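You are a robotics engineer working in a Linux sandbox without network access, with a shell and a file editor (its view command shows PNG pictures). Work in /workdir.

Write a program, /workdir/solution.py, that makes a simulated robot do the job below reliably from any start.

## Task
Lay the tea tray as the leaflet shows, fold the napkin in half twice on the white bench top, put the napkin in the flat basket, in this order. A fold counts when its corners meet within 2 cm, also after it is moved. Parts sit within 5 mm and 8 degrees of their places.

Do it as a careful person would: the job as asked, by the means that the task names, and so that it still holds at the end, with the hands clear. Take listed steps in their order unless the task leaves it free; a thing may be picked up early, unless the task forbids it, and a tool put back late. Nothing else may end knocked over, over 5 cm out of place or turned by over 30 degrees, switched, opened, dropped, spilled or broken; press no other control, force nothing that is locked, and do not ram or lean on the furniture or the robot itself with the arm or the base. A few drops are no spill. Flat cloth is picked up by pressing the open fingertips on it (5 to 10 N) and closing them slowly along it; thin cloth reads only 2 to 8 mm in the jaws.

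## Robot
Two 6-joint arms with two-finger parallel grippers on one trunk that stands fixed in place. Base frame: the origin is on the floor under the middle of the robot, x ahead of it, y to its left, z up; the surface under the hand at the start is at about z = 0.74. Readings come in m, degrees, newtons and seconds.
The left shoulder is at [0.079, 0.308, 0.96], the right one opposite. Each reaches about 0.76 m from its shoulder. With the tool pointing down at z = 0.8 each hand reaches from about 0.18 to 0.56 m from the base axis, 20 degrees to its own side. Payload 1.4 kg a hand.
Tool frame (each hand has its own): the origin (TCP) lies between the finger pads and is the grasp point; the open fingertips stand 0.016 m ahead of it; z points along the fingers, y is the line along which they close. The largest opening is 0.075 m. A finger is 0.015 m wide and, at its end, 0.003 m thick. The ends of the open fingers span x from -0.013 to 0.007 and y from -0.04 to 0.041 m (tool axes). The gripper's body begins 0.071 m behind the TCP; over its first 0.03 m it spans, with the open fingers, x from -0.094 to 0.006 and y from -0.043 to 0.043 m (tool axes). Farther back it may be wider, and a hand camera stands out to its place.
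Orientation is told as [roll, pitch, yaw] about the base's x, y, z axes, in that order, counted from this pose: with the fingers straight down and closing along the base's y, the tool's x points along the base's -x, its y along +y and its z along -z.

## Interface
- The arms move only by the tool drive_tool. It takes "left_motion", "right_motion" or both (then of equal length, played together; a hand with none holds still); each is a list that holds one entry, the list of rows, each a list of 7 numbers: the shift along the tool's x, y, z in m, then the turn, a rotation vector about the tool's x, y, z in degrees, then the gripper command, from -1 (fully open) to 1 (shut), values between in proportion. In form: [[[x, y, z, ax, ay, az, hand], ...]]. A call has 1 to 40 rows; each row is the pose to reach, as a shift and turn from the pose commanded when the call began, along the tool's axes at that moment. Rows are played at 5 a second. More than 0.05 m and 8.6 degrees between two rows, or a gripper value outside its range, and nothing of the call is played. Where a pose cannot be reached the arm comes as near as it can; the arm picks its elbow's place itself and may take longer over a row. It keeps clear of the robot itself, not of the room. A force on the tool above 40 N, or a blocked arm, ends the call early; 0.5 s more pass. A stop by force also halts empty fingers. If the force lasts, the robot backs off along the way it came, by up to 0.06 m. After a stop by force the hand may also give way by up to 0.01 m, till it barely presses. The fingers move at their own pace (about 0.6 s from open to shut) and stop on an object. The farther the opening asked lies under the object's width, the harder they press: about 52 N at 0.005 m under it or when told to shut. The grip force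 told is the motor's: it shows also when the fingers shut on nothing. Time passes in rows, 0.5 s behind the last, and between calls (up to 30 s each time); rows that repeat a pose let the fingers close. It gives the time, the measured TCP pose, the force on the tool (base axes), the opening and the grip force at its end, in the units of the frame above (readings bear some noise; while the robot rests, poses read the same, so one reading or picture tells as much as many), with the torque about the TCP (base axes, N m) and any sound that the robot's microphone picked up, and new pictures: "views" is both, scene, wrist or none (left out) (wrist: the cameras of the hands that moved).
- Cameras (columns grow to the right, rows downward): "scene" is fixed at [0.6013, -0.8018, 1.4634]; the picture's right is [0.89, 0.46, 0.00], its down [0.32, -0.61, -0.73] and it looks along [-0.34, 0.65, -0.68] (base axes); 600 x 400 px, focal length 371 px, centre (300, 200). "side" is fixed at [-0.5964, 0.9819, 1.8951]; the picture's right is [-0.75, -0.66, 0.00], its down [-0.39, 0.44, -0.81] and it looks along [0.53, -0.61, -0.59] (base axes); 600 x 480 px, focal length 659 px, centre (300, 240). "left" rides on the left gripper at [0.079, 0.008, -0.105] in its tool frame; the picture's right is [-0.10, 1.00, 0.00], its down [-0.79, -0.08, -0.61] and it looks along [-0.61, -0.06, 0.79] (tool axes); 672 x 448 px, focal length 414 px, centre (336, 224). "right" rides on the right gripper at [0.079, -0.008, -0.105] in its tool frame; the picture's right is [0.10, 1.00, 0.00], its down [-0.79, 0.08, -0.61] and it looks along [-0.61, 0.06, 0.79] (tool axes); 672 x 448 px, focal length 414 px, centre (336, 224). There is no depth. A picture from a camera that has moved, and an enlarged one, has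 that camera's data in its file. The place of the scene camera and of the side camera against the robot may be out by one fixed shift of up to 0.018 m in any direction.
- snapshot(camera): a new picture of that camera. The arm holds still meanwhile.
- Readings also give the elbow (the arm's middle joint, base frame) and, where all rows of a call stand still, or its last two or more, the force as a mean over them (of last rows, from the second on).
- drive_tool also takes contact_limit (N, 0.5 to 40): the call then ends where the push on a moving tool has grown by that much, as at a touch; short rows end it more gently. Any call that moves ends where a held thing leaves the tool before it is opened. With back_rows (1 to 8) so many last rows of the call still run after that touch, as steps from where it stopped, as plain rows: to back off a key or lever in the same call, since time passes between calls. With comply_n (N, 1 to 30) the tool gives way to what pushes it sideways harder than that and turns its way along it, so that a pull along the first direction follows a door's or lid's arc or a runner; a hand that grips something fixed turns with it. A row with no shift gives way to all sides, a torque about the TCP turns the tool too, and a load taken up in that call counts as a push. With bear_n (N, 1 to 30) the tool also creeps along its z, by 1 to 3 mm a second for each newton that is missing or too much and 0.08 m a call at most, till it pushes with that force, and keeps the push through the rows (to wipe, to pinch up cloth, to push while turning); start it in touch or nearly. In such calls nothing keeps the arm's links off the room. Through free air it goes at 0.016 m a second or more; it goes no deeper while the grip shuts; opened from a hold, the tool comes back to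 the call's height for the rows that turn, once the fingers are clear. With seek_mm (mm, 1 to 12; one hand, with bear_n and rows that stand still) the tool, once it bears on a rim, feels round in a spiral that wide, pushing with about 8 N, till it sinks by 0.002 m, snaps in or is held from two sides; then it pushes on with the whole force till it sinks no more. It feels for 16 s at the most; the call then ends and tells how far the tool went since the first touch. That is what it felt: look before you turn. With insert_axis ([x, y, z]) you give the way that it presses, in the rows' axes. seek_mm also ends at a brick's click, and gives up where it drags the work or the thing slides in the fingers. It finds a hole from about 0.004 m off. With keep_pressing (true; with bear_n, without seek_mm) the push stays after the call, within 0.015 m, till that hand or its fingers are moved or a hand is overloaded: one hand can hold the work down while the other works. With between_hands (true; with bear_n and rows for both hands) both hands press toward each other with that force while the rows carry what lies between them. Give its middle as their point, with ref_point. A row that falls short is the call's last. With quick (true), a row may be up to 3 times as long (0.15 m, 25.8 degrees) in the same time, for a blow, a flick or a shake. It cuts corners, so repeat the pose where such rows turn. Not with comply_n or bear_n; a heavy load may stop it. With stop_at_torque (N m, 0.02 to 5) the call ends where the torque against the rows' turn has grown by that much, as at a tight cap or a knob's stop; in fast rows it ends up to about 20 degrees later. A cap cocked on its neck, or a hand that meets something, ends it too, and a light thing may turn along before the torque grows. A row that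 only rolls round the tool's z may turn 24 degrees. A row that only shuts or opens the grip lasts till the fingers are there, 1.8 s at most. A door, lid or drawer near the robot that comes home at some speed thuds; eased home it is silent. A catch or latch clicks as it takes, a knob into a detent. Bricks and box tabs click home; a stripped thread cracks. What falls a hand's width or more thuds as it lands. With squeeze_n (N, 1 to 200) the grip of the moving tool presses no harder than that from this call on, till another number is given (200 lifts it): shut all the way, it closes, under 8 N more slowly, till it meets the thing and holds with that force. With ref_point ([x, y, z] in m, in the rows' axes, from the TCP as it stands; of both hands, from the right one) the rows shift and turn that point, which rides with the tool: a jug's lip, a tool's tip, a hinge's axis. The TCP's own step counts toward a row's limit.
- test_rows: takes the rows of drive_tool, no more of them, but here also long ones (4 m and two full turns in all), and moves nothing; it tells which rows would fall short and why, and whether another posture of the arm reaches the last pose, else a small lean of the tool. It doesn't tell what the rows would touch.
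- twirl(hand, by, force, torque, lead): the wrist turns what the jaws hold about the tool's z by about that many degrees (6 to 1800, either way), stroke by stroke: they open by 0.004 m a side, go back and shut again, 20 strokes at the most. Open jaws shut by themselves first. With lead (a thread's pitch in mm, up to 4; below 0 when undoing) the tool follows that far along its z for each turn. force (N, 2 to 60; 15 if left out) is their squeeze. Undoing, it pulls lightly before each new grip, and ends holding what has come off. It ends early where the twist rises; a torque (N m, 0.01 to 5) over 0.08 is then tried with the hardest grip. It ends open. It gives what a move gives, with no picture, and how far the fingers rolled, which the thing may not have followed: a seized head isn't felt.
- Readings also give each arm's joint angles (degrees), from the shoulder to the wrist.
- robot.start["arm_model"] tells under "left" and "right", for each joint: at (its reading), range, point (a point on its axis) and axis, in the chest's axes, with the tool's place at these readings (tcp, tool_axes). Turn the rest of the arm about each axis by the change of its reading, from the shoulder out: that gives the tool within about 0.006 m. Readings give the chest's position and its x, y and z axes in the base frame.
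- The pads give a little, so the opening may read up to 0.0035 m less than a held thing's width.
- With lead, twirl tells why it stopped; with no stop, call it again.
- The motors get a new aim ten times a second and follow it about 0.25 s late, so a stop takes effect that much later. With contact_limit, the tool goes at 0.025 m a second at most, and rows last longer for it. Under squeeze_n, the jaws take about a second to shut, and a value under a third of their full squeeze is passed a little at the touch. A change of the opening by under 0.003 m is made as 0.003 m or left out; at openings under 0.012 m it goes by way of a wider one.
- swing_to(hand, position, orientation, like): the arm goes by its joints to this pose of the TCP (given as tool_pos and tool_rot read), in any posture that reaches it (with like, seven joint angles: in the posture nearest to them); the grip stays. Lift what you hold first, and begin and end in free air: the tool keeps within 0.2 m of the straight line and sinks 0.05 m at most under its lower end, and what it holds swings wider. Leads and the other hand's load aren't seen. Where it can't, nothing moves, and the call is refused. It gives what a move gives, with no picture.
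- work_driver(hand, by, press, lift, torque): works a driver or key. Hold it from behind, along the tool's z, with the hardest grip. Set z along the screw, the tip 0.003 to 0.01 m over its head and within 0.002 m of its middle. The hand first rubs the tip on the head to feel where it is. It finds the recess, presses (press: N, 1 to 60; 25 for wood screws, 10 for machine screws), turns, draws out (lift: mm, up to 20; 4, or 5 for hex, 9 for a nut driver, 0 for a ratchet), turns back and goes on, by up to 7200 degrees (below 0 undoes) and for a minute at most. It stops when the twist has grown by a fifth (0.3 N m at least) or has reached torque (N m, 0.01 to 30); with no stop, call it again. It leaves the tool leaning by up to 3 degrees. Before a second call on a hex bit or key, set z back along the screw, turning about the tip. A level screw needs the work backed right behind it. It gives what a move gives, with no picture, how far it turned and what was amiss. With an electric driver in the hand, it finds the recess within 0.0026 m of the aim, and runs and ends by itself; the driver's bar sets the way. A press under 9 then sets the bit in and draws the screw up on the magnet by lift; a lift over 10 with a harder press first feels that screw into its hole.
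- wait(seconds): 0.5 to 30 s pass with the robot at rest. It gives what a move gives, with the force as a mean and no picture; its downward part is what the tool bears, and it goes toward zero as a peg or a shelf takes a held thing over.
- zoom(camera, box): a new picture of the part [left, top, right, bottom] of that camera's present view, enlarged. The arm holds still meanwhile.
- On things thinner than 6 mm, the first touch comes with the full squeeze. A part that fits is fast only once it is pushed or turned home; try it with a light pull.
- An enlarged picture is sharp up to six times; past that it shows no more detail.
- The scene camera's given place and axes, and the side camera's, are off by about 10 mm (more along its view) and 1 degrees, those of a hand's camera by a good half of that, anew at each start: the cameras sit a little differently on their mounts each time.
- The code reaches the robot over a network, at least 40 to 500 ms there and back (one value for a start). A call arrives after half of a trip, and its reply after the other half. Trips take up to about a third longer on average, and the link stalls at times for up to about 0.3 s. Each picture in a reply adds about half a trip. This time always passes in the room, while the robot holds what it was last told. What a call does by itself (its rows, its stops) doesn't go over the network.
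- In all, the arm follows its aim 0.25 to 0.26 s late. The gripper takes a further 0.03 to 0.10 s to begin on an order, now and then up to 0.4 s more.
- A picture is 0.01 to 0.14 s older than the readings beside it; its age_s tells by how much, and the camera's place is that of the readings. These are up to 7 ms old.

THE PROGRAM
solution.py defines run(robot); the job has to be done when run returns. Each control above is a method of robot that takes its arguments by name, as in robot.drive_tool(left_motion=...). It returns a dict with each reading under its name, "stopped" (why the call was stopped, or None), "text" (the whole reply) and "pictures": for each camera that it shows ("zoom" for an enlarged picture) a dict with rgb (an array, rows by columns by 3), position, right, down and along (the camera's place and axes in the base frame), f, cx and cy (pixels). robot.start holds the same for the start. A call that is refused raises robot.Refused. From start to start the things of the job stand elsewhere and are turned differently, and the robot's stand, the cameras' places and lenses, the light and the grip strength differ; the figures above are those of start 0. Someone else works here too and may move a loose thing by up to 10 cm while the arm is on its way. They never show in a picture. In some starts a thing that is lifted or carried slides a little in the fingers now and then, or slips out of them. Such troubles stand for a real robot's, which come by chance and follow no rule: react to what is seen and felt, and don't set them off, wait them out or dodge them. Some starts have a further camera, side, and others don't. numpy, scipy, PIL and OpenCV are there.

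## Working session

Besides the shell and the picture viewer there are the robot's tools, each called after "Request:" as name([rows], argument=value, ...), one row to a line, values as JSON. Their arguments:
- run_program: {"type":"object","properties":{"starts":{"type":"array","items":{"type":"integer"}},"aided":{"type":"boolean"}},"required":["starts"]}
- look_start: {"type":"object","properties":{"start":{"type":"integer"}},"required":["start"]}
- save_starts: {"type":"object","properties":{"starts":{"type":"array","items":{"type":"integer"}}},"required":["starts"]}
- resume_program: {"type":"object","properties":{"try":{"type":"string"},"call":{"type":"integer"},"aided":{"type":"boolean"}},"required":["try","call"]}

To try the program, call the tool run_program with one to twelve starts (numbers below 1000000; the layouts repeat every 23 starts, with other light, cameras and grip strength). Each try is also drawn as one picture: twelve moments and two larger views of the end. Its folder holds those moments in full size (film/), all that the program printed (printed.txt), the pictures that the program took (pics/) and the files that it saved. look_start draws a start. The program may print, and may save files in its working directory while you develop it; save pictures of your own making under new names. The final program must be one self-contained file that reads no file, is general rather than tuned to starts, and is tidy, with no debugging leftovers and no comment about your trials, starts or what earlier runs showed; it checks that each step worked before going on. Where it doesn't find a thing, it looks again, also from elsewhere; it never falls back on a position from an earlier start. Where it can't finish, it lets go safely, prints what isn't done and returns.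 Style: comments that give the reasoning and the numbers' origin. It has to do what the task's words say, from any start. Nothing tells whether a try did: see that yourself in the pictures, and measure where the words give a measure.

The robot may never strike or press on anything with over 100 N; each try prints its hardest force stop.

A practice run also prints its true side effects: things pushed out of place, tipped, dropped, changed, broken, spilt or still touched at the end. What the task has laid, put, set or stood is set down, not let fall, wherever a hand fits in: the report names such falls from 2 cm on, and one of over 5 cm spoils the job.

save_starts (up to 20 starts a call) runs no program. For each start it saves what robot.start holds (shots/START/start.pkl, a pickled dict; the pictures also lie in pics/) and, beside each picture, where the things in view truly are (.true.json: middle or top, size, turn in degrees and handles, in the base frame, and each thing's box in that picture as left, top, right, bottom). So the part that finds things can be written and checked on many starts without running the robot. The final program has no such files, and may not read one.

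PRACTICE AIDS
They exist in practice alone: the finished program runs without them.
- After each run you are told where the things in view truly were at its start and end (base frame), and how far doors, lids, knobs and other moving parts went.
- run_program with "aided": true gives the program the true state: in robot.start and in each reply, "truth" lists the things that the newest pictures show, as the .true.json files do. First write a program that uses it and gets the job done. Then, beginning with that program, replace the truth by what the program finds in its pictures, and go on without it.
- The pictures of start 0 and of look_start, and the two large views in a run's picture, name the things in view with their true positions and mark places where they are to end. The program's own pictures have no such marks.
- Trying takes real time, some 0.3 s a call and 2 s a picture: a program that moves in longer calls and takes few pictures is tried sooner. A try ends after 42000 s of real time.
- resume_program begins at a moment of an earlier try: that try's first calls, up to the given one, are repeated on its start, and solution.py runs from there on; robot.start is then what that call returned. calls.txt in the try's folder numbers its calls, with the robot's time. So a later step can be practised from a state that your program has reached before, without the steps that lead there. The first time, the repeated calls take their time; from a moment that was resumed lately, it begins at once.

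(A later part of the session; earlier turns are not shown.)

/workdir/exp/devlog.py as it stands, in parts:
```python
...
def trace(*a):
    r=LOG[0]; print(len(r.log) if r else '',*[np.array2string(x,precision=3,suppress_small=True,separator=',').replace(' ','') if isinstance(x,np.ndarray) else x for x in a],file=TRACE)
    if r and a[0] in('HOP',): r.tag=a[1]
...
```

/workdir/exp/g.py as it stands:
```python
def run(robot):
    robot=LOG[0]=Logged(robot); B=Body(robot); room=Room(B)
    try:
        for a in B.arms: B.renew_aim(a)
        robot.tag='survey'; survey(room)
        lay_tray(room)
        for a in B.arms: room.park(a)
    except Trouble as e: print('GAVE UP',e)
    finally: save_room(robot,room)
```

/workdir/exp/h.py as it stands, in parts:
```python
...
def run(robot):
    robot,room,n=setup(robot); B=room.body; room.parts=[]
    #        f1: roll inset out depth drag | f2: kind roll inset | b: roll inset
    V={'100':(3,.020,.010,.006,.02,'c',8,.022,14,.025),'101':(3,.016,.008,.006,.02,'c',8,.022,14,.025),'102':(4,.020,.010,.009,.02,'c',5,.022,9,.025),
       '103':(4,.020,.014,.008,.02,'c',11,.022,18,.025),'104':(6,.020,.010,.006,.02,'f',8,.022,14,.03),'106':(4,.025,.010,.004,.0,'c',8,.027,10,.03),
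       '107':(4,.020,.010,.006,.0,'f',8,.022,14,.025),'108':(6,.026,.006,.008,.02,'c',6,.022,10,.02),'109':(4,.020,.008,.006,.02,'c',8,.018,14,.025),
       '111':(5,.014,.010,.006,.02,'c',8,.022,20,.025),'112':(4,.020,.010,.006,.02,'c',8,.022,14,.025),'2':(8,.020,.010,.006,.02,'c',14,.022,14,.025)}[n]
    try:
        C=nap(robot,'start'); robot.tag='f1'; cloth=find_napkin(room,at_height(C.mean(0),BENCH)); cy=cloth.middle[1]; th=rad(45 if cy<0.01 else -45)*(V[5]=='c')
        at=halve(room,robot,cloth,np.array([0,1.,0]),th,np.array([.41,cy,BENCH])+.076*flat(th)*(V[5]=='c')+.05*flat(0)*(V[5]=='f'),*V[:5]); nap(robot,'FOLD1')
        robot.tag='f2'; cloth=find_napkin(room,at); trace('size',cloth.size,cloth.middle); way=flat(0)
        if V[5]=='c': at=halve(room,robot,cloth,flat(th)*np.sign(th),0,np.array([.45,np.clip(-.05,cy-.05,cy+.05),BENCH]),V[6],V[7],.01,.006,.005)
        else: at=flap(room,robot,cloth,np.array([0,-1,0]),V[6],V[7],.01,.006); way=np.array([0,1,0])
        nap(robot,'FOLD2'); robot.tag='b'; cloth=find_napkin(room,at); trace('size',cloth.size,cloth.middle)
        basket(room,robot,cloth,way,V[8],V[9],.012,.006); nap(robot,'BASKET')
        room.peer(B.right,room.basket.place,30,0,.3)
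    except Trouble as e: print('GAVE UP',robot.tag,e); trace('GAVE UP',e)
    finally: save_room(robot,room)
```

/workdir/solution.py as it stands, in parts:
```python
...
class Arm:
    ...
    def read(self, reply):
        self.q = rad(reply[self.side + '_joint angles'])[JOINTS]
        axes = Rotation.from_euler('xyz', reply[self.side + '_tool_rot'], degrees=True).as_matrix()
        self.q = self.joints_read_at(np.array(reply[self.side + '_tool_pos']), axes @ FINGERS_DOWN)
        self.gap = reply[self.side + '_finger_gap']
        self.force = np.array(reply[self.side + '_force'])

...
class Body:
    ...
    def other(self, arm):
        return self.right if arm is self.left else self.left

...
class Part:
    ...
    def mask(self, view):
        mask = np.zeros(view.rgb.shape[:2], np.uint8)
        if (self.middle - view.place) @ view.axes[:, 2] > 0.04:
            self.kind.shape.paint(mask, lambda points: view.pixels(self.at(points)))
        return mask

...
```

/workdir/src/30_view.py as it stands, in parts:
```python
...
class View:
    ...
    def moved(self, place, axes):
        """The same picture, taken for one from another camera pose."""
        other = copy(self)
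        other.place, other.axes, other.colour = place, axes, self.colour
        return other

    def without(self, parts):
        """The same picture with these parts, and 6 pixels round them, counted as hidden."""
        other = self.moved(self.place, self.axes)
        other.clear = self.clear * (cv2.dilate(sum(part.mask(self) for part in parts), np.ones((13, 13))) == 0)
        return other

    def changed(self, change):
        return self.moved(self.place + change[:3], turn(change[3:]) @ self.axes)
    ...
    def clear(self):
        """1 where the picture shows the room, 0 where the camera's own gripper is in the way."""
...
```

Request:
run_program(starts=[100,101,102,103,104,106,107,108,109,111,112,2], aided=true)

```text
start 100: the program crashed; ended at 10 s after 5 calls; force stops 0; side effects: none; picture: runs/015_start100/film.png
truly, at the start (base frame, m): tea tray middle [0.321, 0.421, 0.748], turned -77.0 degrees; clay teapot middle [0.54, 0.249, 0.773], turned 10.0 degrees; tea tin middle [0.62, 0.45, 0.774], turned -54.0 degrees; small cup middle [0.296, 0.226, 0.768], turned -7.0 degrees; small cup middle [0.508, -0.215, 0.768], turned -23.0 degrees; small cup middle [0.513, -0.429, 0.768], turned -31.0 degrees; tea strainer middle [0.602, -0.327, 0.758], turned 117.0 degrees; teapot lid middle [0.499, -0.301, 0.753], turned -85.0 degrees; napkin middle [0.384, -0.001, 0.74], its own corners [[0.229, 0.158, 0.742], [0.226, -0.145, 0.741], [0.53, -0.153, 0.741], [0.532, 0.149, 0.741]], 100% lying open; white bench top top [0.528, 0.0, 0.74], turned -90.0 degrees; napkin basket top [0.299, -0.322, 0.744], turned -93.0 degrees; flat basket middle [0.299, -0.322, 0.754], turned -93.0 degrees
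truly, at the end (base frame, m): tea tray middle [0.321, 0.421, 0.748], turned -77.0 degrees; clay teapot middle [0.54, 0.249, 0.773], turned 10.0 degrees; tea tin middle [0.62, 0.45, 0.774], turned -54.0 degrees; small cup middle [0.296, 0.226, 0.768], turned -7.0 degrees; small cup middle [0.508, -0.215, 0.768], turned -23.0 degrees; small cup middle [0.513, -0.429, 0.768], turned -31.0 degrees; tea strainer middle [0.602, -0.327, 0.758], turned 117.0 degrees; teapot lid middle [0.499, -0.301, 0.753], turned -85.0 degrees; napkin middle [0.384, -0.001, 0.74], its own corners [[0.229, 0.158, 0.742], [0.226, -0.145, 0.741], [0.53, -0.153, 0.741], [0.532, 0.149, 0.741]], 100% lying open; white bench top top [0.528, 0.0, 0.74], turned -90.0 degrees; napkin basket top [0.299, -0.322, 0.744], turned -93.0 degrees; flat basket middle [0.299, -0.322, 0.754], turned -93.0 degrees; leaflet middle [0.759, 0.009, 0.873], turned -90.0 degrees
Traceback (most recent call last):
  File "solution.py", line 1974, in run
    C=nap(robot,'start'); robot.tag='f1'; cloth=find_napkin(room,at_height(C.mean(0),BENCH)); cy=cloth.middle[1]; th=rad(45 if cy<0.01 else -45)*(V[5]=='c')
                                                ~~~~~~~~~~~^^^^^^^^^^^^^^^^^^^^^^^^^^^^^^^^^
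  File "solution.py", line 1781, in find_napkin
    cloth = Cloth(room, views, level) if views else None
            ~~~~~^^^^^^^^^^^^^^^^^^^^
  File "solution.py", line 1740, in __init__
    views = [view.without(room.parts) for view in views]
             ~~~~~~~~~~~~^^^^^^^^^^^^
  File "solution.py", line 326, in without
    other.clear = self.clear * (cv2.dilate(sum(part.mask(self) for part in parts), np.ones((13, 13))) == 0)
                  ~~~~~~~~~~~^~~~~~~~~~~~~~~~~~~~~~~~~~~~~~~~~~~~~~~~~~~~~~~~~~~~~~~~~~~~~~~~~~~~~~~~~~~~~~
ValueError: operands could not be broadcast together with shapes (448,672) (4,1)

start 101: the program crashed; ended at 8 s after 5 calls; force stops 0; side effects: none; picture: runs/015_start101/film.png
truly, at the start (base frame, m): tea tray middle [0.347, 0.134, 0.748], turned -180.0 degrees; clay teapot middle [0.567, 0.177, 0.773], turned 82.0 degrees; tea tin middle [0.476, 0.33, 0.774], turned -168.0 degrees; small cup middle [0.585, 0.003, 0.768], turned -136.0 degrees; small cup middle [0.543, -0.553, 0.768], turned 179.0 degrees; small cup middle [0.573, -0.633, 0.768], turned -79.0 degrees; tea strainer middle [0.587, -0.145, 0.758], turned 49.0 degrees; teapot lid middle [0.605, -0.311, 0.753], turned -73.0 degrees; napkin middle [0.384, -0.151, 0.74], its own corners [[0.229, 0.008, 0.742], [0.226, -0.295, 0.741], [0.53, -0.303, 0.741], [0.532, -0.001, 0.741]], 100% lying open; white bench top top [0.528, -0.15, 0.74], turned -90.0 degrees; napkin basket top [0.306, -0.435, 0.744], turned -92.0 degrees; flat basket middle [0.306, -0.435, 0.754], turned -92.0 degrees
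truly, at the end (base frame, m): tea tray middle [0.347, 0.134, 0.748], turned -180.0 degrees; clay teapot middle [0.567, 0.177, 0.773], turned 82.0 degrees; tea tin middle [0.476, 0.33, 0.774], turned -168.0 degrees; small cup middle [0.585, 0.003, 0.768], turned -136.0 degrees; small cup middle [0.543, -0.553, 0.768], turned 179.0 degrees; small cup middle [0.573, -0.633, 0.768], turned -79.0 degrees; tea strainer middle [0.587, -0.145, 0.758], turned 49.0 degrees; teapot lid middle [0.605, -0.311, 0.753], turned -73.0 degrees; napkin middle [0.384, -0.151, 0.74], its own corners [[0.229, 0.008, 0.742], [0.226, -0.295, 0.741], [0.53, -0.303, 0.741], [0.532, -0.001, 0.741]], 100% lying open; white bench top top [0.528, -0.15, 0.74], turned -90.0 degrees; napkin basket top [0.306, -0.435, 0.744], turned -92.0 degrees; flat basket middle [0.306, -0.435, 0.754], turned -92.0 degrees
Traceback (most recent call last):
  File "solution.py", line 1974, in run
    C=nap(robot,'start'); robot.tag='f1'; cloth=find_napkin(room,at_height(C.mean(0),BENCH)); cy=cloth.middle[1]; th=rad(45 if cy<0.01 else -45)*(V[5]=='c')
                                                ~~~~~~~~~~~^^^^^^^^^^^^^^^^^^^^^^^^^^^^^^^^^
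  File "solution.py", line 1781, in find_napkin
    cloth = Cloth(room, views, level) if views else None
            ~~~~~^^^^^^^^^^^^^^^^^^^^
  File "solution.py", line 1740, in __init__
    views = [view.without(room.parts) for view in views]
             ~~~~~~~~~~~~^^^^^^^^^^^^
  File "solution.py", line 326, in without
    other.clear = self.clear * (cv2.dilate(sum(part.mask(self) for part in parts), np.ones((13, 13))) == 0)
                  ~~~~~~~~~~~^~~~~~~~~~~~~~~~~~~~~~~~~~~~~~~~~~~~~~~~~~~~~~~~~~~~~~~~~~~~~~~~~~~~~~~~~~~~~~
ValueError: operands could not be broadcast together with shapes (448,672) (4,1)

start 102: the program crashed; ended at 10 s after 5 calls; force stops 0; side effects: none; picture: runs/015_start102/film.png
truly, at the start (base frame, m): tea tray middle [0.298, 0.346, 0.748], turned -91.0 degrees; clay teapot middle [0.528, 0.232, 0.773], turned -14.0 degrees; tea tin middle [0.709, 0.344, 0.774], turned 104.0 degrees; small cup middle [0.481, 0.455, 0.768], turned 46.0 degrees; small cup middle [0.549, -0.198, 0.768], turned 107.0 degrees; small cup middle [0.663, -0.268, 0.768], turned 169.0 degrees; tea strainer middle [0.456, -0.194, 0.758], turned 5.0 degrees; teapot lid middle [0.569, -0.456, 0.753], turned -9.0 degrees; napkin middle [0.384, -0.001, 0.74], its own corners [[0.229, 0.158, 0.742], [0.226, -0.145, 0.741], [0.53, -0.153, 0.741], [0.532, 0.149, 0.741]], 100% lying open; white bench top top [0.528, 0.0, 0.74], turned -90.0 degrees; napkin basket top [0.29, -0.309, 0.744], turned -86.0 degrees; flat basket middle [0.29, -0.309, 0.754], turned -86.0 degrees
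truly, at the end (base frame, m): tea tray middle [0.298, 0.346, 0.748], turned -91.0 degrees; clay teapot middle [0.528, 0.232, 0.773], turned -14.0 degrees; tea tin middle [0.709, 0.344, 0.774], turned 104.0 degrees; small cup middle [0.481, 0.455, 0.768], turned 46.0 degrees; small cup middle [0.549, -0.198, 0.768], turned 107.0 degrees; small cup middle [0.663, -0.268, 0.768], turned 169.0 degrees; tea strainer middle [0.456, -0.194, 0.758], turned 5.0 degrees; teapot lid middle [0.569, -0.456, 0.753], turned -9.0 degrees; napkin middle [0.384, -0.001, 0.74], its own corners [[0.229, 0.158, 0.742], [0.226, -0.145, 0.741], [0.53, -0.153, 0.741], [0.532, 0.149, 0.741]], 100% lying open; white bench top top [0.528, 0.0, 0.74], turned -90.0 degrees; napkin basket top [0.29, -0.309, 0.744], turned -86.0 degrees; flat basket middle [0.29, -0.309, 0.754], turned -86.0 degrees; leaflet middle [0.723, 0.001, 0.873], turned -90.0 degrees
Traceback (most recent call last):
  File "solution.py", line 1974, in run
    C=nap(robot,'start'); robot.tag='f1'; cloth=find_napkin(room,at_height(C.mean(0),BENCH)); cy=cloth.middle[1]; th=rad(45 if cy<0.01 else -45)*(V[5]=='c')
                                                ~~~~~~~~~~~^^^^^^^^^^^^^^^^^^^^^^^^^^^^^^^^^
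  File "solution.py", line 1781, in find_napkin
    cloth = Cloth(room, views, level) if views else None
            ~~~~~^^^^^^^^^^^^^^^^^^^^
  File "solution.py", line 1740, in __init__
    views = [view.without(room.parts) for view in views]
             ~~~~~~~~~~~~^^^^^^^^^^^^
  File "solution.py", line 326, in without
    other.clear = self.clear * (cv2.dilate(sum(part.mask(self) for part in parts), np.ones((13, 13))) == 0)
                  ~~~~~~~~~~~^~~~~~~~~~~~~~~~~~~~~~~~~~~~~~~~~~~~~~~~~~~~~~~~~~~~~~~~~~~~~~~~~~~~~~~~~~~~~~
ValueError: operands could not be broadcast together with shapes (448,672) (4,1)

start 103: the program crashed; ended at 9 s after 5 calls; force stops 0; side effects: none; picture: runs/015_start103/film.png
truly, at the start (base frame, m): tea tray middle [0.373, 0.486, 0.748], turned 86.0 degrees; clay teapot middle [0.55, 0.246, 0.773], turned -9.0 degrees; tea tin middle [0.592, 0.383, 0.774], turned -148.0 degrees; small cup middle [0.625, 0.484, 0.768], turned -12.0 degrees; small cup middle [0.697, -0.273, 0.768], turned 96.0 degrees; small cup middle [0.554, -0.358, 0.768], turned 58.0 degrees; tea strainer middle [0.546, -0.449, 0.758], turned 82.0 degrees; teapot lid middle [0.456, -0.282, 0.753], turned -28.0 degrees; napkin middle [0.384, -0.001, 0.74], its own corners [[0.229, 0.158, 0.742], [0.226, -0.145, 0.741], [0.53, -0.153, 0.741], [0.532, 0.149, 0.741]], 100% lying open; white bench top top [0.528, 0.0, 0.74], turned -90.0 degrees; napkin basket top [0.283, -0.289, 0.744], turned -91.0 degrees; flat basket middle [0.283, -0.289, 0.754], turned -91.0 degrees
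truly, at the end (base frame, m): tea tray middle [0.373, 0.486, 0.748], turned 86.0 degrees; clay teapot middle [0.55, 0.246, 0.773], turned -9.0 degrees; tea tin middle [0.592, 0.383, 0.774], turned -148.0 degrees; small cup middle [0.625, 0.484, 0.768], turned -12.0 degrees; small cup middle [0.697, -0.273, 0.768], turned 96.0 degrees; small cup middle [0.554, -0.358, 0.768], turned 58.0 degrees; tea strainer middle [0.546, -0.449, 0.758], turned 82.0 degrees; teapot lid middle [0.456, -0.282, 0.753], turned -28.0 degrees; napkin middle [0.384, -0.001, 0.74], its own corners [[0.229, 0.158, 0.742], [0.226, -0.145, 0.741], [0.53, -0.153, 0.741], [0.532, 0.149, 0.741]], 100% lying open; white bench top top [0.528, 0.0, 0.74], turned -90.0 degrees; napkin basket top [0.283, -0.289, 0.744], turned -91.0 degrees; flat basket middle [0.283, -0.289, 0.754], turned -91.0 degrees
Traceback (most recent call last):
  File "solution.py", line 1974, in run
    C=nap(robot,'start'); robot.tag='f1'; cloth=find_napkin(room,at_height(C.mean(0),BENCH)); cy=cloth.middle[1]; th=rad(45 if cy<0.01 else -45)*(V[5]=='c')
                                                ~~~~~~~~~~~^^^^^^^^^^^^^^^^^^^^^^^^^^^^^^^^^
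  File "solution.py", line 1781, in find_napkin
    cloth = Cloth(room, views, level) if views else None
            ~~~~~^^^^^^^^^^^^^^^^^^^^
  File "solution.py", line 1740, in __init__
    views = [view.without(room.parts) for view in views]
             ~~~~~~~~~~~~^^^^^^^^^^^^
  File "solution.py", line 326, in without
    other.clear = self.clear * (cv2.dilate(sum(part.mask(self) for part in parts), np.ones((13, 13))) == 0)
                  ~~~~~~~~~~~^~~~~~~~~~~~~~~~~~~~~~~~~~~~~~~~~~~~~~~~~~~~~~~~~~~~~~~~~~~~~~~~~~~~~~~~~~~~~~
ValueError: operands could not be broadcast together with shapes (448,672) (4,1)

start 104: the program crashed; ended at 10 s after 5 calls; force stops 0; side effects: none; picture: runs/015_start104/film.png
truly, at the start (base frame, m): tea tray middle [0.365, 0.238, 0.748], turned -81.0 degrees; clay teapot middle [0.57, 0.172, 0.773], turned 180.0 degrees; tea tin middle [0.597, 0.432, 0.774], turned -125.0 degrees; small cup middle [0.55, 0.331, 0.768], turned -114.0 degrees; small cup middle [0.576, -0.349, 0.768], turned -113.0 degrees; small cup middle [0.656, -0.444, 0.768], turned 93.0 degrees; tea strainer middle [0.517, -0.475, 0.758], turned -150.0 degrees; teapot lid middle [0.565, -0.259, 0.753], turned 2.0 degrees; napkin middle [0.369, -0.112, 0.74], its own corners [[0.206, 0.038, 0.742], [0.219, -0.264, 0.741], [0.523, -0.256, 0.741], [0.509, 0.046, 0.741]], 100% lying open; white bench top top [0.528, -0.1, 0.74], turned -90.0 degrees; napkin basket top [0.294, -0.393, 0.744], turned -85.0 degrees; flat basket middle [0.294, -0.393, 0.754], turned -85.0 degrees
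truly, at the end (base frame, m): tea tray middle [0.365, 0.238, 0.748], turned -81.0 degrees; clay teapot middle [0.57, 0.172, 0.773], turned 180.0 degrees; tea tin middle [0.597, 0.432, 0.774], turned -125.0 degrees; small cup middle [0.55, 0.331, 0.768], turned -114.0 degrees; small cup middle [0.576, -0.349, 0.768], turned -113.0 degrees; small cup middle [0.656, -0.444, 0.768], turned 93.0 degrees; tea strainer middle [0.517, -0.475, 0.758], turned -150.0 degrees; teapot lid middle [0.565, -0.259, 0.753], turned 2.0 degrees; napkin middle [0.369, -0.112, 0.74], its own corners [[0.206, 0.038, 0.742], [0.219, -0.264, 0.741], [0.523, -0.256, 0.741], [0.509, 0.046, 0.741]], 100% lying open; white bench top top [0.528, -0.1, 0.74], turned -90.0 degrees; napkin basket top [0.294, -0.393, 0.744], turned -85.0 degrees; flat basket middle [0.294, -0.393, 0.754], turned -85.0 degrees
Traceback (most recent call last):
  File "solution.py", line 1974, in run
    C=nap(robot,'start'); robot.tag='f1'; cloth=find_napkin(room,at_height(C.mean(0),BENCH)); cy=cloth.middle[1]; th=rad(45 if cy<0.01 else -45)*(V[5]=='c')
                                                ~~~~~~~~~~~^^^^^^^^^^^^^^^^^^^^^^^^^^^^^^^^^
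  File "solution.py", line 1781, in find_napkin
    cloth = Cloth(room, views, level) if views else None
            ~~~~~^^^^^^^^^^^^^^^^^^^^
  File "solution.py", line 1740, in __init__
    views = [view.without(room.parts) for view in views]
             ~~~~~~~~~~~~^^^^^^^^^^^^
  File "solution.py", line 326, in without
    other.clear = self.clear * (cv2.dilate(sum(part.mask(self) for part in parts), np.ones((13, 13))) == 0)
                  ~~~~~~~~~~~^~~~~~~~~~~~~~~~~~~~~~~~~~~~~~~~~~~~~~~~~~~~~~~~~~~~~~~~~~~~~~~~~~~~~~~~~~~~~~
ValueError: operands could not be broadcast together with shapes (448,672) (4,1)

start 106: the program crashed; ended at 8 s after 5 calls; force stops 0; side effects: none; picture: runs/015_start106/film.png
truly, at the start (base frame, m): tea tray middle [0.327, 0.254, 0.748], turned -98.0 degrees; clay teapot middle [0.534, 0.193, 0.773], turned -96.0 degrees; tea tin middle [0.606, 0.333, 0.774], turned -168.0 degrees; small cup middle [0.394, 0.486, 0.768], turned 21.0 degrees; small cup middle [0.506, -0.361, 0.768], turned -55.0 degrees; small cup middle [0.464, -0.528, 0.768], turned -45.0 degrees; tea strainer middle [0.67, -0.364, 0.758], turned -23.0 degrees; teapot lid middle [0.582, -0.125, 0.753], turned 14.0 degrees; napkin middle [0.363, -0.049, 0.74], its own corners [[0.215, 0.117, 0.742], [0.198, -0.185, 0.741], [0.501, -0.208, 0.741], [0.518, 0.094, 0.741]], 100% lying open; white bench top top [0.528, -0.05, 0.74], turned -90.0 degrees; napkin basket top [0.325, -0.329, 0.744], turned -83.0 degrees; flat basket middle [0.325, -0.329, 0.754], turned -83.0 degrees
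truly, at the end (base frame, m): tea tray middle [0.327, 0.254, 0.748], turned -98.0 degrees; clay teapot middle [0.534, 0.193, 0.773], turned -96.0 degrees; tea tin middle [0.606, 0.333, 0.774], turned -168.0 degrees; small cup middle [0.394, 0.486, 0.768], turned 21.0 degrees; small cup middle [0.506, -0.361, 0.768], turned -55.0 degrees; small cup middle [0.464, -0.528, 0.768], turned -45.0 degrees; tea strainer middle [0.67, -0.364, 0.758], turned -23.0 degrees; teapot lid middle [0.582, -0.125, 0.753], turned 14.0 degrees; napkin middle [0.363, -0.049, 0.74], its own corners [[0.215, 0.117, 0.742], [0.198, -0.185, 0.741], [0.501, -0.208, 0.741], [0.518, 0.094, 0.741]], 100% lying open; white bench top top [0.528, -0.05, 0.74], turned -90.0 degrees; napkin basket top [0.325, -0.329, 0.744], turned -83.0 degrees; flat basket middle [0.325, -0.329, 0.754], turned -83.0 degrees
Traceback (most recent call last):
  File "solution.py", line 1974, in run
    C=nap(robot,'start'); robot.tag='f1'; cloth=find_napkin(room,at_height(C.mean(0),BENCH)); cy=cloth.middle[1]; th=rad(45 if cy<0.01 else -45)*(V[5]=='c')
                                                ~~~~~~~~~~~^^^^^^^^^^^^^^^^^^^^^^^^^^^^^^^^^
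  File "solution.py", line 1781, in find_napkin
    cloth = Cloth(room, views, level) if views else None
            ~~~~~^^^^^^^^^^^^^^^^^^^^
  File "solution.py", line 1740, in __init__
    views = [view.without(room.parts) for view in views]
             ~~~~~~~~~~~~^^^^^^^^^^^^
  File "solution.py", line 326, in without
    other.clear = self.clear * (cv2.dilate(sum(part.mask(self) for part in parts), np.ones((13, 13))) == 0)
                  ~~~~~~~~~~~^~~~~~~~~~~~~~~~~~~~~~~~~~~~~~~~~~~~~~~~~~~~~~~~~~~~~~~~~~~~~~~~~~~~~~~~~~~~~~
ValueError: operands could not be broadcast together with shapes (448,672) (4,1)

start 107: the program crashed; ended at 8 s after 5 calls; force stops 0; side effects: none; picture: runs/015_start107/film.png
truly, at the start (base frame, m): tea tray middle [0.349, 0.373, 0.748], turned -93.0 degrees; clay teapot middle [0.548, 0.276, 0.773], turned -7.0 degrees; tea tin middle [0.653, 0.472, 0.774], turned 126.0 degrees; small cup middle [0.346, 0.564, 0.768], turned 90.0 degrees; small cup middle [0.549, -0.23, 0.768], turned -78.0 degrees; small cup middle [0.615, -0.383, 0.768], turned 76.0 degrees; tea strainer middle [0.5, -0.408, 0.758], turned 124.0 degrees; teapot lid middle [0.671, -0.177, 0.753], turned -76.0 degrees; napkin middle [0.48, 0.044, 0.74], its own corners [[0.323, 0.2, 0.742], [0.324, -0.102, 0.741], [0.628, -0.106, 0.741], [0.627, 0.195, 0.741]], 100% lying open; white bench top top [0.578, 0.05, 0.74], turned -90.0 degrees; napkin basket top [0.351, -0.223, 0.744], turned -84.0 degrees; flat basket middle [0.351, -0.223, 0.754], turned -84.0 degrees
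truly, at the end (base frame, m): tea tray middle [0.349, 0.373, 0.748], turned -93.0 degrees; clay teapot middle [0.548, 0.276, 0.773], turned -7.0 degrees; tea tin middle [0.653, 0.472, 0.774], turned 126.0 degrees; small cup middle [0.346, 0.564, 0.768], turned 90.0 degrees; small cup middle [0.549, -0.23, 0.768], turned -78.0 degrees; small cup middle [0.615, -0.383, 0.768], turned 76.0 degrees; tea strainer middle [0.5, -0.408, 0.758], turned 124.0 degrees; teapot lid middle [0.671, -0.177, 0.753], turned -76.0 degrees; napkin middle [0.48, 0.044, 0.74], its own corners [[0.323, 0.2, 0.742], [0.324, -0.102, 0.741], [0.628, -0.106, 0.741], [0.627, 0.195, 0.741]], 100% lying open; white bench top top [0.578, 0.05, 0.74], turned -90.0 degrees; napkin basket top [0.351, -0.223, 0.744], turned -84.0 degrees; leaflet middle [0.764, 0.103, 0.873], turned -96.0 degrees; flat basket middle [0.351, -0.223, 0.754], turned -84.0 degrees
Traceback (most recent call last):
  File "solution.py", line 1974, in run
    C=nap(robot,'start'); robot.tag='f1'; cloth=find_napkin(room,at_height(C.mean(0),BENCH)); cy=cloth.middle[1]; th=rad(45 if cy<0.01 else -45)*(V[5]=='c')
                                                ~~~~~~~~~~~^^^^^^^^^^^^^^^^^^^^^^^^^^^^^^^^^
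  File "solution.py", line 1781, in find_napkin
    cloth = Cloth(room, views, level) if views else None
            ~~~~~^^^^^^^^^^^^^^^^^^^^
  File "solution.py", line 1740, in __init__
    views = [view.without(room.parts) for view in views]
             ~~~~~~~~~~~~^^^^^^^^^^^^
  File "solution.py", line 326, in without
    other.clear = self.clear * (cv2.dilate(sum(part.mask(self) for part in parts), np.ones((13, 13))) == 0)
                  ~~~~~~~~~~~^~~~~~~~~~~~~~~~~~~~~~~~~~~~~~~~~~~~~~~~~~~~~~~~~~~~~~~~~~~~~~~~~~~~~~~~~~~~~~
ValueError: operands could not be broadcast together with shapes (448,672) (4,1)

start 108: the program crashed; ended at 9 s after 5 calls; force stops 0; side effects: none; picture: runs/015_start108/film.png
truly, at the start (base frame, m): tea tray middle [0.301, 0.243, 0.748], turned -93.0 degrees; clay teapot middle [0.504, 0.232, 0.773], turned -14.0 degrees; tea tin middle [0.486, 0.484, 0.774], turned 78.0 degrees; small cup middle [0.471, 0.403, 0.768], turned 0.0 degrees; small cup middle [0.513, -0.262, 0.768], turned -95.0 degrees; small cup middle [0.579, -0.177, 0.768], turned 157.0 degrees; tea strainer middle [0.474, -0.385, 0.758], turned -111.0 degrees; teapot lid middle [0.582, -0.354, 0.753], turned 156.0 degrees; napkin middle [0.384, -0.051, 0.74], its own corners [[0.229, 0.108, 0.742], [0.226, -0.195, 0.741], [0.53, -0.203, 0.741], [0.532, 0.099, 0.741]], 100% lying open; white bench top top [0.528, -0.05, 0.74], turned -90.0 degrees; napkin basket top [0.287, -0.361, 0.744], turned -91.0 degrees; flat basket middle [0.287, -0.361, 0.754], turned -91.0 degrees
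truly, at the end (base frame, m): tea tray middle [0.301, 0.243, 0.748], turned -93.0 degrees; clay teapot middle [0.504, 0.232, 0.773], turned -14.0 degrees; tea tin middle [0.486, 0.484, 0.774], turned 78.0 degrees; small cup middle [0.471, 0.403, 0.768], turned 0.0 degrees; small cup middle [0.513, -0.262, 0.768], turned -95.0 degrees; small cup middle [0.579, -0.177, 0.768], turned 157.0 degrees; tea strainer middle [0.474, -0.385, 0.758], turned -111.0 degrees; teapot lid middle [0.582, -0.354, 0.753], turned 156.0 degrees; napkin middle [0.384, -0.051, 0.74], its own corners [[0.229, 0.108, 0.742], [0.226, -0.195, 0.741], [0.53, -0.203, 0.741], [0.532, 0.099, 0.741]], 100% lying open; white bench top top [0.528, -0.05, 0.74], turned -90.0 degrees; napkin basket top [0.287, -0.361, 0.744], turned -91.0 degrees; flat basket middle [0.287, -0.361, 0.754], turned -91.0 degrees; leaflet middle [0.767, -0.05, 0.873], turned -90.0 degrees
Traceback (most recent call last):
  File "solution.py", line 1974, in run
    C=nap(robot,'start'); robot.tag='f1'; cloth=find_napkin(room,at_height(C.mean(0),BENCH)); cy=cloth.middle[1]; th=rad(45 if cy<0.01 else -45)*(V[5]=='c')
                                                ~~~~~~~~~~~^^^^^^^^^^^^^^^^^^^^^^^^^^^^^^^^^
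  File "solution.py", line 1781, in find_napkin
    cloth = Cloth(room, views, level) if views else None
            ~~~~~^^^^^^^^^^^^^^^^^^^^
  File "solution.py", line 1740, in __init__
    views = [view.without(room.parts) for view in views]
             ~~~~~~~~~~~~^^^^^^^^^^^^
  File "solution.py", line 326, in without
    other.clear = self.clear * (cv2.dilate(sum(part.mask(self) for part in parts), np.ones((13, 13))) == 0)
                  ~~~~~~~~~~~^~~~~~~~~~~~~~~~~~~~~~~~~~~~~~~~~~~~~~~~~~~~~~~~~~~~~~~~~~~~~~~~~~~~~~~~~~~~~~
ValueError: operands could not be broadcast together with shapes (448,672) (4,1)

start 109: the program crashed; ended at 7 s after 5 calls; force stops 0; side effects: none; picture: runs/015_start109/film.png
truly, at the start (base frame, m): tea tray middle [0.338, 0.159, 0.748], turned -89.0 degrees; clay teapot middle [0.54, 0.09, 0.773], turned -6.0 degrees; tea tin middle [0.569, 0.233, 0.774], turned 167.0 degrees; small cup middle [0.62, 0.362, 0.768], turned -169.0 degrees; small cup middle [0.561, -0.378, 0.768], turned 162.0 degrees; small cup middle [0.576, -0.536, 0.768], turned -111.0 degrees; tea strainer middle [0.627, -0.142, 0.758], turned 85.0 degrees; teapot lid middle [0.714, -0.371, 0.753], turned 5.0 degrees; napkin middle [0.385, -0.148, 0.74], its own corners [[0.231, 0.011, 0.742], [0.226, -0.291, 0.741], [0.53, -0.301, 0.741], [0.534, 0.001, 0.741]], 100% lying open; white bench top top [0.578, -0.15, 0.74], turned -90.0 degrees; napkin basket top [0.359, -0.46, 0.744], turned -91.0 degrees; flat basket middle [0.359, -0.46, 0.754], turned -91.0 degrees
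truly, at the end (base frame, m): tea tray middle [0.338, 0.159, 0.748], turned -89.0 degrees; clay teapot middle [0.54, 0.09, 0.773], turned -6.0 degrees; tea tin middle [0.569, 0.233, 0.774], turned 167.0 degrees; small cup middle [0.62, 0.362, 0.768], turned -169.0 degrees; small cup middle [0.561, -0.378, 0.768], turned 162.0 degrees; small cup middle [0.576, -0.536, 0.768], turned -111.0 degrees; tea strainer middle [0.627, -0.142, 0.758], turned 85.0 degrees; teapot lid middle [0.714, -0.371, 0.753], turned 5.0 degrees; napkin middle [0.385, -0.148, 0.74], its own corners [[0.231, 0.011, 0.742], [0.226, -0.291, 0.741], [0.53, -0.301, 0.741], [0.534, 0.001, 0.741]], 100% lying open; white bench top top [0.578, -0.15, 0.74], turned -90.0 degrees; napkin basket top [0.359, -0.46, 0.744], turned -91.0 degrees; flat basket middle [0.359, -0.46, 0.754], turned -91.0 degrees
Traceback (most recent call last):
  File "solution.py", line 1974, in run
    C=nap(robot,'start'); robot.tag='f1'; cloth=find_napkin(room,at_height(C.mean(0),BENCH)); cy=cloth.middle[1]; th=rad(45 if cy<0.01 else -45)*(V[5]=='c')
                                                ~~~~~~~~~~~^^^^^^^^^^^^^^^^^^^^^^^^^^^^^^^^^
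  File "solution.py", line 1781, in find_napkin
    cloth = Cloth(room, views, level) if views else None
            ~~~~~^^^^^^^^^^^^^^^^^^^^
  File "solution.py", line 1740, in __init__
    views = [view.without(room.parts) for view in views]
             ~~~~~~~~~~~~^^^^^^^^^^^^
  File "solution.py", line 326, in without
    other.clear = self.clear * (cv2.dilate(sum(part.mask(self) for part in parts), np.ones((13, 13))) == 0)
                  ~~~~~~~~~~~^~~~~~~~~~~~~~~~~~~~~~~~~~~~~~~~~~~~~~~~~~~~~~~~~~~~~~~~~~~~~~~~~~~~~~~~~~~~~~
ValueError: operands could not be broadcast together with shapes (448,672) (4,1)

start 111: the program crashed; ended at 9 s after 5 calls; force stops 0; side effects: none; picture: runs/015_start111/film.png
truly, at the start (base frame, m): tea tray middle [0.363, 0.283, 0.748], turned -90.0 degrees; clay teapot middle [0.565, 0.188, 0.773], turned 3.0 degrees; tea tin middle [0.764, 0.268, 0.774], turned -118.0 degrees; small cup middle [0.487, 0.484, 0.768], turned 100.0 degrees; small cup middle [0.535, -0.304, 0.768], turned -117.0 degrees; small cup middle [0.53, -0.396, 0.768], turned -152.0 degrees; tea strainer middle [0.714, -0.318, 0.758], turned -98.0 degrees; teapot lid middle [0.741, -0.41, 0.753], turned -84.0 degrees; napkin middle [0.45, -0.064, 0.74], its own corners [[0.304, 0.103, 0.742], [0.284, -0.198, 0.741], [0.587, -0.225, 0.741], [0.607, 0.077, 0.741]], 100% lying open; white bench top top [0.578, -0.05, 0.74], turned -90.0 degrees; napkin basket top [0.342, -0.336, 0.744], turned -84.0 degrees; flat basket middle [0.342, -0.336, 0.754], turned -84.0 degrees
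truly, at the end (base frame, m): tea tray middle [0.363, 0.283, 0.748], turned -90.0 degrees; clay teapot middle [0.565, 0.188, 0.773], turned 3.0 degrees; tea tin middle [0.764, 0.268, 0.774], turned -118.0 degrees; small cup middle [0.487, 0.484, 0.768], turned 100.0 degrees; small cup middle [0.535, -0.304, 0.768], turned -117.0 degrees; small cup middle [0.53, -0.396, 0.768], turned -152.0 degrees; tea strainer middle [0.714, -0.318, 0.758], turned -98.0 degrees; teapot lid middle [0.741, -0.41, 0.753], turned -84.0 degrees; napkin middle [0.45, -0.064, 0.74], its own corners [[0.304, 0.103, 0.742], [0.284, -0.198, 0.741], [0.587, -0.225, 0.741], [0.607, 0.077, 0.741]], 100% lying open; white bench top top [0.578, -0.05, 0.74], turned -90.0 degrees; napkin basket top [0.342, -0.336, 0.744], turned -84.0 degrees; flat basket middle [0.342, -0.336, 0.754], turned -84.0 degrees; leaflet middle [0.762, -0.048, 0.873], turned -92.0 degrees
Traceback (most recent call last):
  File "solution.py", line 1974, in run
    C=nap(robot,'start'); robot.tag='f1'; cloth=find_napkin(room,at_height(C.mean(0),BENCH)); cy=cloth.middle[1]; th=rad(45 if cy<0.01 else -45)*(V[5]=='c')
                                                ~~~~~~~~~~~^^^^^^^^^^^^^^^^^^^^^^^^^^^^^^^^^
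  File "solution.py", line 1781, in find_napkin
    cloth = Cloth(room, views, level) if views else None
            ~~~~~^^^^^^^^^^^^^^^^^^^^
  File "solution.py", line 1740, in __init__
    views = [view.without(room.parts) for view in views]
             ~~~~~~~~~~~~^^^^^^^^^^^^
  File "solution.py", line 326, in without
    other.clear = self.clear * (cv2.dilate(sum(part.mask(self) for part in parts), np.ones((13, 13))) == 0)
                  ~~~~~~~~~~~^~~~~~~~~~~~~~~~~~~~~~~~~~~~~~~~~~~~~~~~~~~~~~~~~~~~~~~~~~~~~~~~~~~~~~~~~~~~~~
ValueError: operands could not be broadcast together with shapes (448,672) (4,1)

start 112: the program crashed; ended at 10 s after 5 calls; force stops 0; side effects: none; picture: runs/015_start112/film.png
truly, at the start (base frame, m): tea tray middle [0.319, 0.146, 0.748], turned -95.0 degrees; clay teapot middle [0.534, 0.163, 0.773], turned 176.0 degrees; tea tin middle [0.436, 0.324, 0.774], turned -13.0 degrees; small cup middle [0.615, 0.332, 0.768], turned -129.0 degrees; small cup middle [0.578, -0.316, 0.768], turned 22.0 degrees; small cup middle [0.478, -0.533, 0.768], turned 161.0 degrees; tea strainer middle [0.479, -0.415, 0.758], turned -75.0 degrees; teapot lid middle [0.579, -0.586, 0.753], turned -72.0 degrees; napkin middle [0.457, -0.143, 0.74], its own corners [[0.295, 0.008, 0.742], [0.306, -0.293, 0.741], [0.608, -0.289, 0.741], [0.599, 0.012, 0.741]], 100% lying open; white bench top top [0.528, -0.15, 0.74], turned -90.0 degrees; napkin basket top [0.32, -0.442, 0.744], turned -91.0 degrees; flat basket middle [0.32, -0.442, 0.754], turned -91.0 degrees
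truly, at the end (base frame, m): tea tray middle [0.319, 0.146, 0.748], turned -95.0 degrees; clay teapot middle [0.534, 0.163, 0.773], turned 176.0 degrees; tea tin middle [0.436, 0.324, 0.774], turned -13.0 degrees; small cup middle [0.615, 0.332, 0.768], turned -129.0 degrees; small cup middle [0.578, -0.316, 0.768], turned 22.0 degrees; small cup middle [0.478, -0.533, 0.768], turned 161.0 degrees; tea strainer middle [0.479, -0.415, 0.758], turned -75.0 degrees; teapot lid middle [0.579, -0.586, 0.753], turned -72.0 degrees; napkin middle [0.457, -0.143, 0.74], its own corners [[0.295, 0.008, 0.742], [0.306, -0.293, 0.741], [0.608, -0.289, 0.741], [0.599, 0.012, 0.741]], 100% lying open; white bench top top [0.528, -0.15, 0.74], turned -90.0 degrees; napkin basket top [0.32, -0.442, 0.744], turned -91.0 degrees; flat basket middle [0.32, -0.442, 0.754], turned -91.0 degrees; leaflet middle [0.739, -0.093, 0.873], turned -89.0 degrees
Traceback (most recent call last):
  File "solution.py", line 1974, in run
    C=nap(robot,'start'); robot.tag='f1'; cloth=find_napkin(room,at_height(C.mean(0),BENCH)); cy=cloth.middle[1]; th=rad(45 if cy<0.01 else -45)*(V[5]=='c')
                                                ~~~~~~~~~~~^^^^^^^^^^^^^^^^^^^^^^^^^^^^^^^^^
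  File "solution.py", line 1781, in find_napkin
    cloth = Cloth(room, views, level) if views else None
            ~~~~~^^^^^^^^^^^^^^^^^^^^
  File "solution.py", line 1740, in __init__
    views = [view.without(room.parts) for view in views]
             ~~~~~~~~~~~~^^^^^^^^^^^^
  File "solution.py", line 326, in without
    other.clear = self.clear * (cv2.dilate(sum(part.mask(self) for part in parts), np.ones((13, 13))) == 0)
                  ~~~~~~~~~~~^~~~~~~~~~~~~~~~~~~~~~~~~~~~~~~~~~~~~~~~~~~~~~~~~~~~~~~~~~~~~~~~~~~~~~~~~~~~~~
ValueError: operands could not be broadcast together with shapes (448,672) (4,1)

start 2: the program crashed; ended at 9 s after 5 calls; force stops 0; side effects: none; picture: runs/015_start2/film.png
truly, at the start (base frame, m): tea tray middle [0.367, 0.387, 0.748], turned -87.0 degrees; clay teapot middle [0.578, 0.322, 0.773], turned 0.0 degrees; tea tin middle [0.76, 0.353, 0.774], turned -31.0 degrees; small cup middle [0.649, 0.528, 0.768], turned -75.0 degrees; small cup middle [0.676, -0.341, 0.768], turned -127.0 degrees; small cup middle [0.637, -0.237, 0.768], turned 156.0 degrees; tea strainer middle [0.546, -0.172, 0.758], turned -99.0 degrees; teapot lid middle [0.554, -0.351, 0.753], turned -85.0 degrees; napkin middle [0.452, 0.05, 0.74], its own corners [[0.287, 0.199, 0.742], [0.303, -0.103, 0.741], [0.607, -0.093, 0.741], [0.591, 0.209, 0.741]], 100% lying open; white bench top top [0.578, 0.05, 0.74], turned -90.0 degrees; napkin basket top [0.354, -0.275, 0.744], turned -99.0 degrees; flat basket middle [0.354, -0.275, 0.754], turned -99.0 degrees
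truly, at the end (base frame, m): tea tray middle [0.367, 0.387, 0.748], turned -87.0 degrees; clay teapot middle [0.578, 0.322, 0.773], turned 0.0 degrees; tea tin middle [0.76, 0.353, 0.774], turned -31.0 degrees; small cup middle [0.649, 0.528, 0.768], turned -75.0 degrees; small cup middle [0.676, -0.341, 0.768], turned -127.0 degrees; small cup middle [0.637, -0.237, 0.768], turned 156.0 degrees; tea strainer middle [0.546, -0.172, 0.758], turned -99.0 degrees; teapot lid middle [0.554, -0.351, 0.753], turned -85.0 degrees; napkin middle [0.452, 0.05, 0.74], its own corners [[0.287, 0.199, 0.742], [0.303, -0.103, 0.741], [0.607, -0.093, 0.741], [0.591, 0.209, 0.741]], 100% lying open; white bench top top [0.578, 0.05, 0.74], turned -90.0 degrees; napkin basket top [0.354, -0.275, 0.744], turned -99.0 degrees; leaflet middle [0.773, 0.032, 0.873], turned -89.0 degrees; flat basket middle [0.354, -0.275, 0.754], turned -99.0 degrees
Traceback (most recent call last):
  File "solution.py", line 1974, in run
    C=nap(robot,'start'); robot.tag='f1'; cloth=find_napkin(room,at_height(C.mean(0),BENCH)); cy=cloth.middle[1]; th=rad(45 if cy<0.01 else -45)*(V[5]=='c')
                                                ~~~~~~~~~~~^^^^^^^^^^^^^^^^^^^^^^^^^^^^^^^^^
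  File "solution.py", line 1781, in find_napkin
    cloth = Cloth(room, views, level) if views else None
            ~~~~~^^^^^^^^^^^^^^^^^^^^
  File "solution.py", line 1740, in __init__
    views = [view.without(room.parts) for view in views]
             ~~~~~~~~~~~~^^^^^^^^^^^^
  File "solution.py", line 326, in without
    other.clear = self.clear * (cv2.dilate(sum(part.mask(self) for part in parts), np.ones((13, 13))) == 0)
                  ~~~~~~~~~~~^~~~~~~~~~~~~~~~~~~~~~~~~~~~~~~~~~~~~~~~~~~~~~~~~~~~~~~~~~~~~~~~~~~~~~~~~~~~~~
ValueError: operands could not be broadcast together with shapes (448,672) (4,1)
```

```bash
cd /workdir && python3 - <<'EOF'
s=open('src/30_view.py').read()
s=s.replace('''        other = self.moved(self.place, self.axes)
        other.clear = self.clear * (cv2.dilate(sum(part.mask(self) for part in parts), np.ones((13, 13))) == 0)
''','''        other = self.moved(self.place, self.axes)
        other.clear = self.clear.copy()
        for part in parts:
            other.clear[cv2.dilate(part.mask(self), np.ones((13, 13))) > 0] = 0
''')
open('src/30_view.py','w').write(s)
s=open('exp/h.py').read()
s=s.replace("    finally: save_room","    except Exception:\n        import traceback; trace(traceback.format_exc()); print('CRASH')\n    finally: save_room")
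open('exp/h.py','w').write(s)
s=open('exp/g.py').read()
s=s.replace("    finally: save_room","    except Exception:\n        import traceback; trace(traceback.format_exc()); print('CRASH')\n    finally: save_room")
open('exp/g.py','w').write(s)
EOF
./build.sh; cat src/*.py exp/devlog.py exp/cals.py exp/nap.py exp/h.py > solution.py
```

```text
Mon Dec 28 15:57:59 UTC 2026
```

Request:
run_program(starts=[109,104], aided=true)

```text
start 109: the program ran to its end; ended at 94 s after 56 calls; force stops 0; side effects: none; picture: runs/016_start109/film.png
truly, at the start (base frame, m): tea tray middle [0.338, 0.159, 0.748], turned -89.0 degrees; clay teapot middle [0.54, 0.09, 0.773], turned -6.0 degrees; tea tin middle [0.569, 0.233, 0.774], turned 167.0 degrees; small cup middle [0.62, 0.362, 0.768], turned -169.0 degrees; small cup middle [0.561, -0.378, 0.768], turned 162.0 degrees; small cup middle [0.576, -0.536, 0.768], turned -111.0 degrees; tea strainer middle [0.627, -0.142, 0.758], turned 85.0 degrees; teapot lid middle [0.714, -0.371, 0.753], turned 5.0 degrees; napkin middle [0.385, -0.148, 0.74], its own corners [[0.231, 0.011, 0.742], [0.226, -0.291, 0.741], [0.53, -0.301, 0.741], [0.534, 0.001, 0.741]], 100% lying open; white bench top top [0.578, -0.15, 0.74], turned -90.0 degrees; napkin basket top [0.359, -0.46, 0.744], turned -91.0 degrees; flat basket middle [0.359, -0.46, 0.754], turned -91.0 degrees
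truly, at the end (base frame, m): tea tray middle [0.338, 0.159, 0.748], turned -89.0 degrees; clay teapot middle [0.54, 0.09, 0.773], turned -6.0 degrees; tea tin middle [0.569, 0.233, 0.774], turned 167.0 degrees; small cup middle [0.62, 0.362, 0.768], turned -169.0 degrees; small cup middle [0.561, -0.378, 0.768], turned 162.0 degrees; small cup middle [0.576, -0.536, 0.768], turned -111.0 degrees; tea strainer middle [0.627, -0.142, 0.758], turned 85.0 degrees; teapot lid middle [0.714, -0.371, 0.753], turned 5.0 degrees; napkin middle [0.341, -0.092, 0.749], its own corners [[0.26, -0.076, 0.758], [0.247, -0.232, 0.741], [0.49, -0.115, 0.741], [0.285, 0.027, 0.741]], 55% lying open; white bench top top [0.578, -0.15, 0.74], turned -90.0 degrees; napkin basket top [0.359, -0.46, 0.744], turned -91.0 degrees; flat basket middle [0.359, -0.46, 0.754], turned -91.0 degrees; leaflet middle [0.808, -0.103, 0.873], turned -91.0 degrees
GAVE UP f2 the hands do not reach the napkin there

start 104: the program ran to its end; ended at 146 s after 84 calls; force stops 0; side effects: none; picture: runs/016_start104/film.png
truly, at the start (base frame, m): tea tray middle [0.365, 0.238, 0.748], turned -81.0 degrees; clay teapot middle [0.57, 0.172, 0.773], turned 180.0 degrees; tea tin middle [0.597, 0.432, 0.774], turned -125.0 degrees; small cup middle [0.55, 0.331, 0.768], turned -114.0 degrees; small cup middle [0.576, -0.349, 0.768], turned -113.0 degrees; small cup middle [0.656, -0.444, 0.768], turned 93.0 degrees; tea strainer middle [0.517, -0.475, 0.758], turned -150.0 degrees; teapot lid middle [0.565, -0.259, 0.753], turned 2.0 degrees; napkin middle [0.369, -0.112, 0.74], its own corners [[0.206, 0.038, 0.742], [0.219, -0.264, 0.741], [0.523, -0.256, 0.741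], [0.509, 0.046, 0.741]], 100% lying open; white bench top top [0.528, -0.1, 0.74], turned -90.0 degrees; napkin basket top [0.294, -0.393, 0.744], turned -85.0 degrees; flat basket middle [0.294, -0.393, 0.754], turned -85.0 degrees
truly, at the end (base frame, m): tea tray middle [0.365, 0.238, 0.748], turned -81.0 degrees; clay teapot middle [0.57, 0.172, 0.773], turned 180.0 degrees; tea tin middle [0.597, 0.432, 0.774], turned -125.0 degrees; small cup middle [0.55, 0.331, 0.768], turned -114.0 degrees; small cup middle [0.576, -0.349, 0.768], turned -113.0 degrees; small cup middle [0.656, -0.444, 0.768], turned 93.0 degrees; tea strainer middle [0.517, -0.475, 0.758], turned -150.0 degrees; teapot lid middle [0.565, -0.259, 0.753], turned 2.0 degrees; napkin middle [0.37, -0.11, 0.741], its own corners [[0.209, 0.04, 0.742], [0.223, -0.263, 0.741], [0.522, -0.254, 0.741], [0.508, 0.048, 0.741]], 100% lying open; white bench top top [0.528, -0.1, 0.74], turned -90.0 degrees; napkin basket top [0.294, -0.393, 0.744], turned -85.0 degrees; flat basket middle [0.294, -0.393, 0.754], turned -85.0 degrees
```

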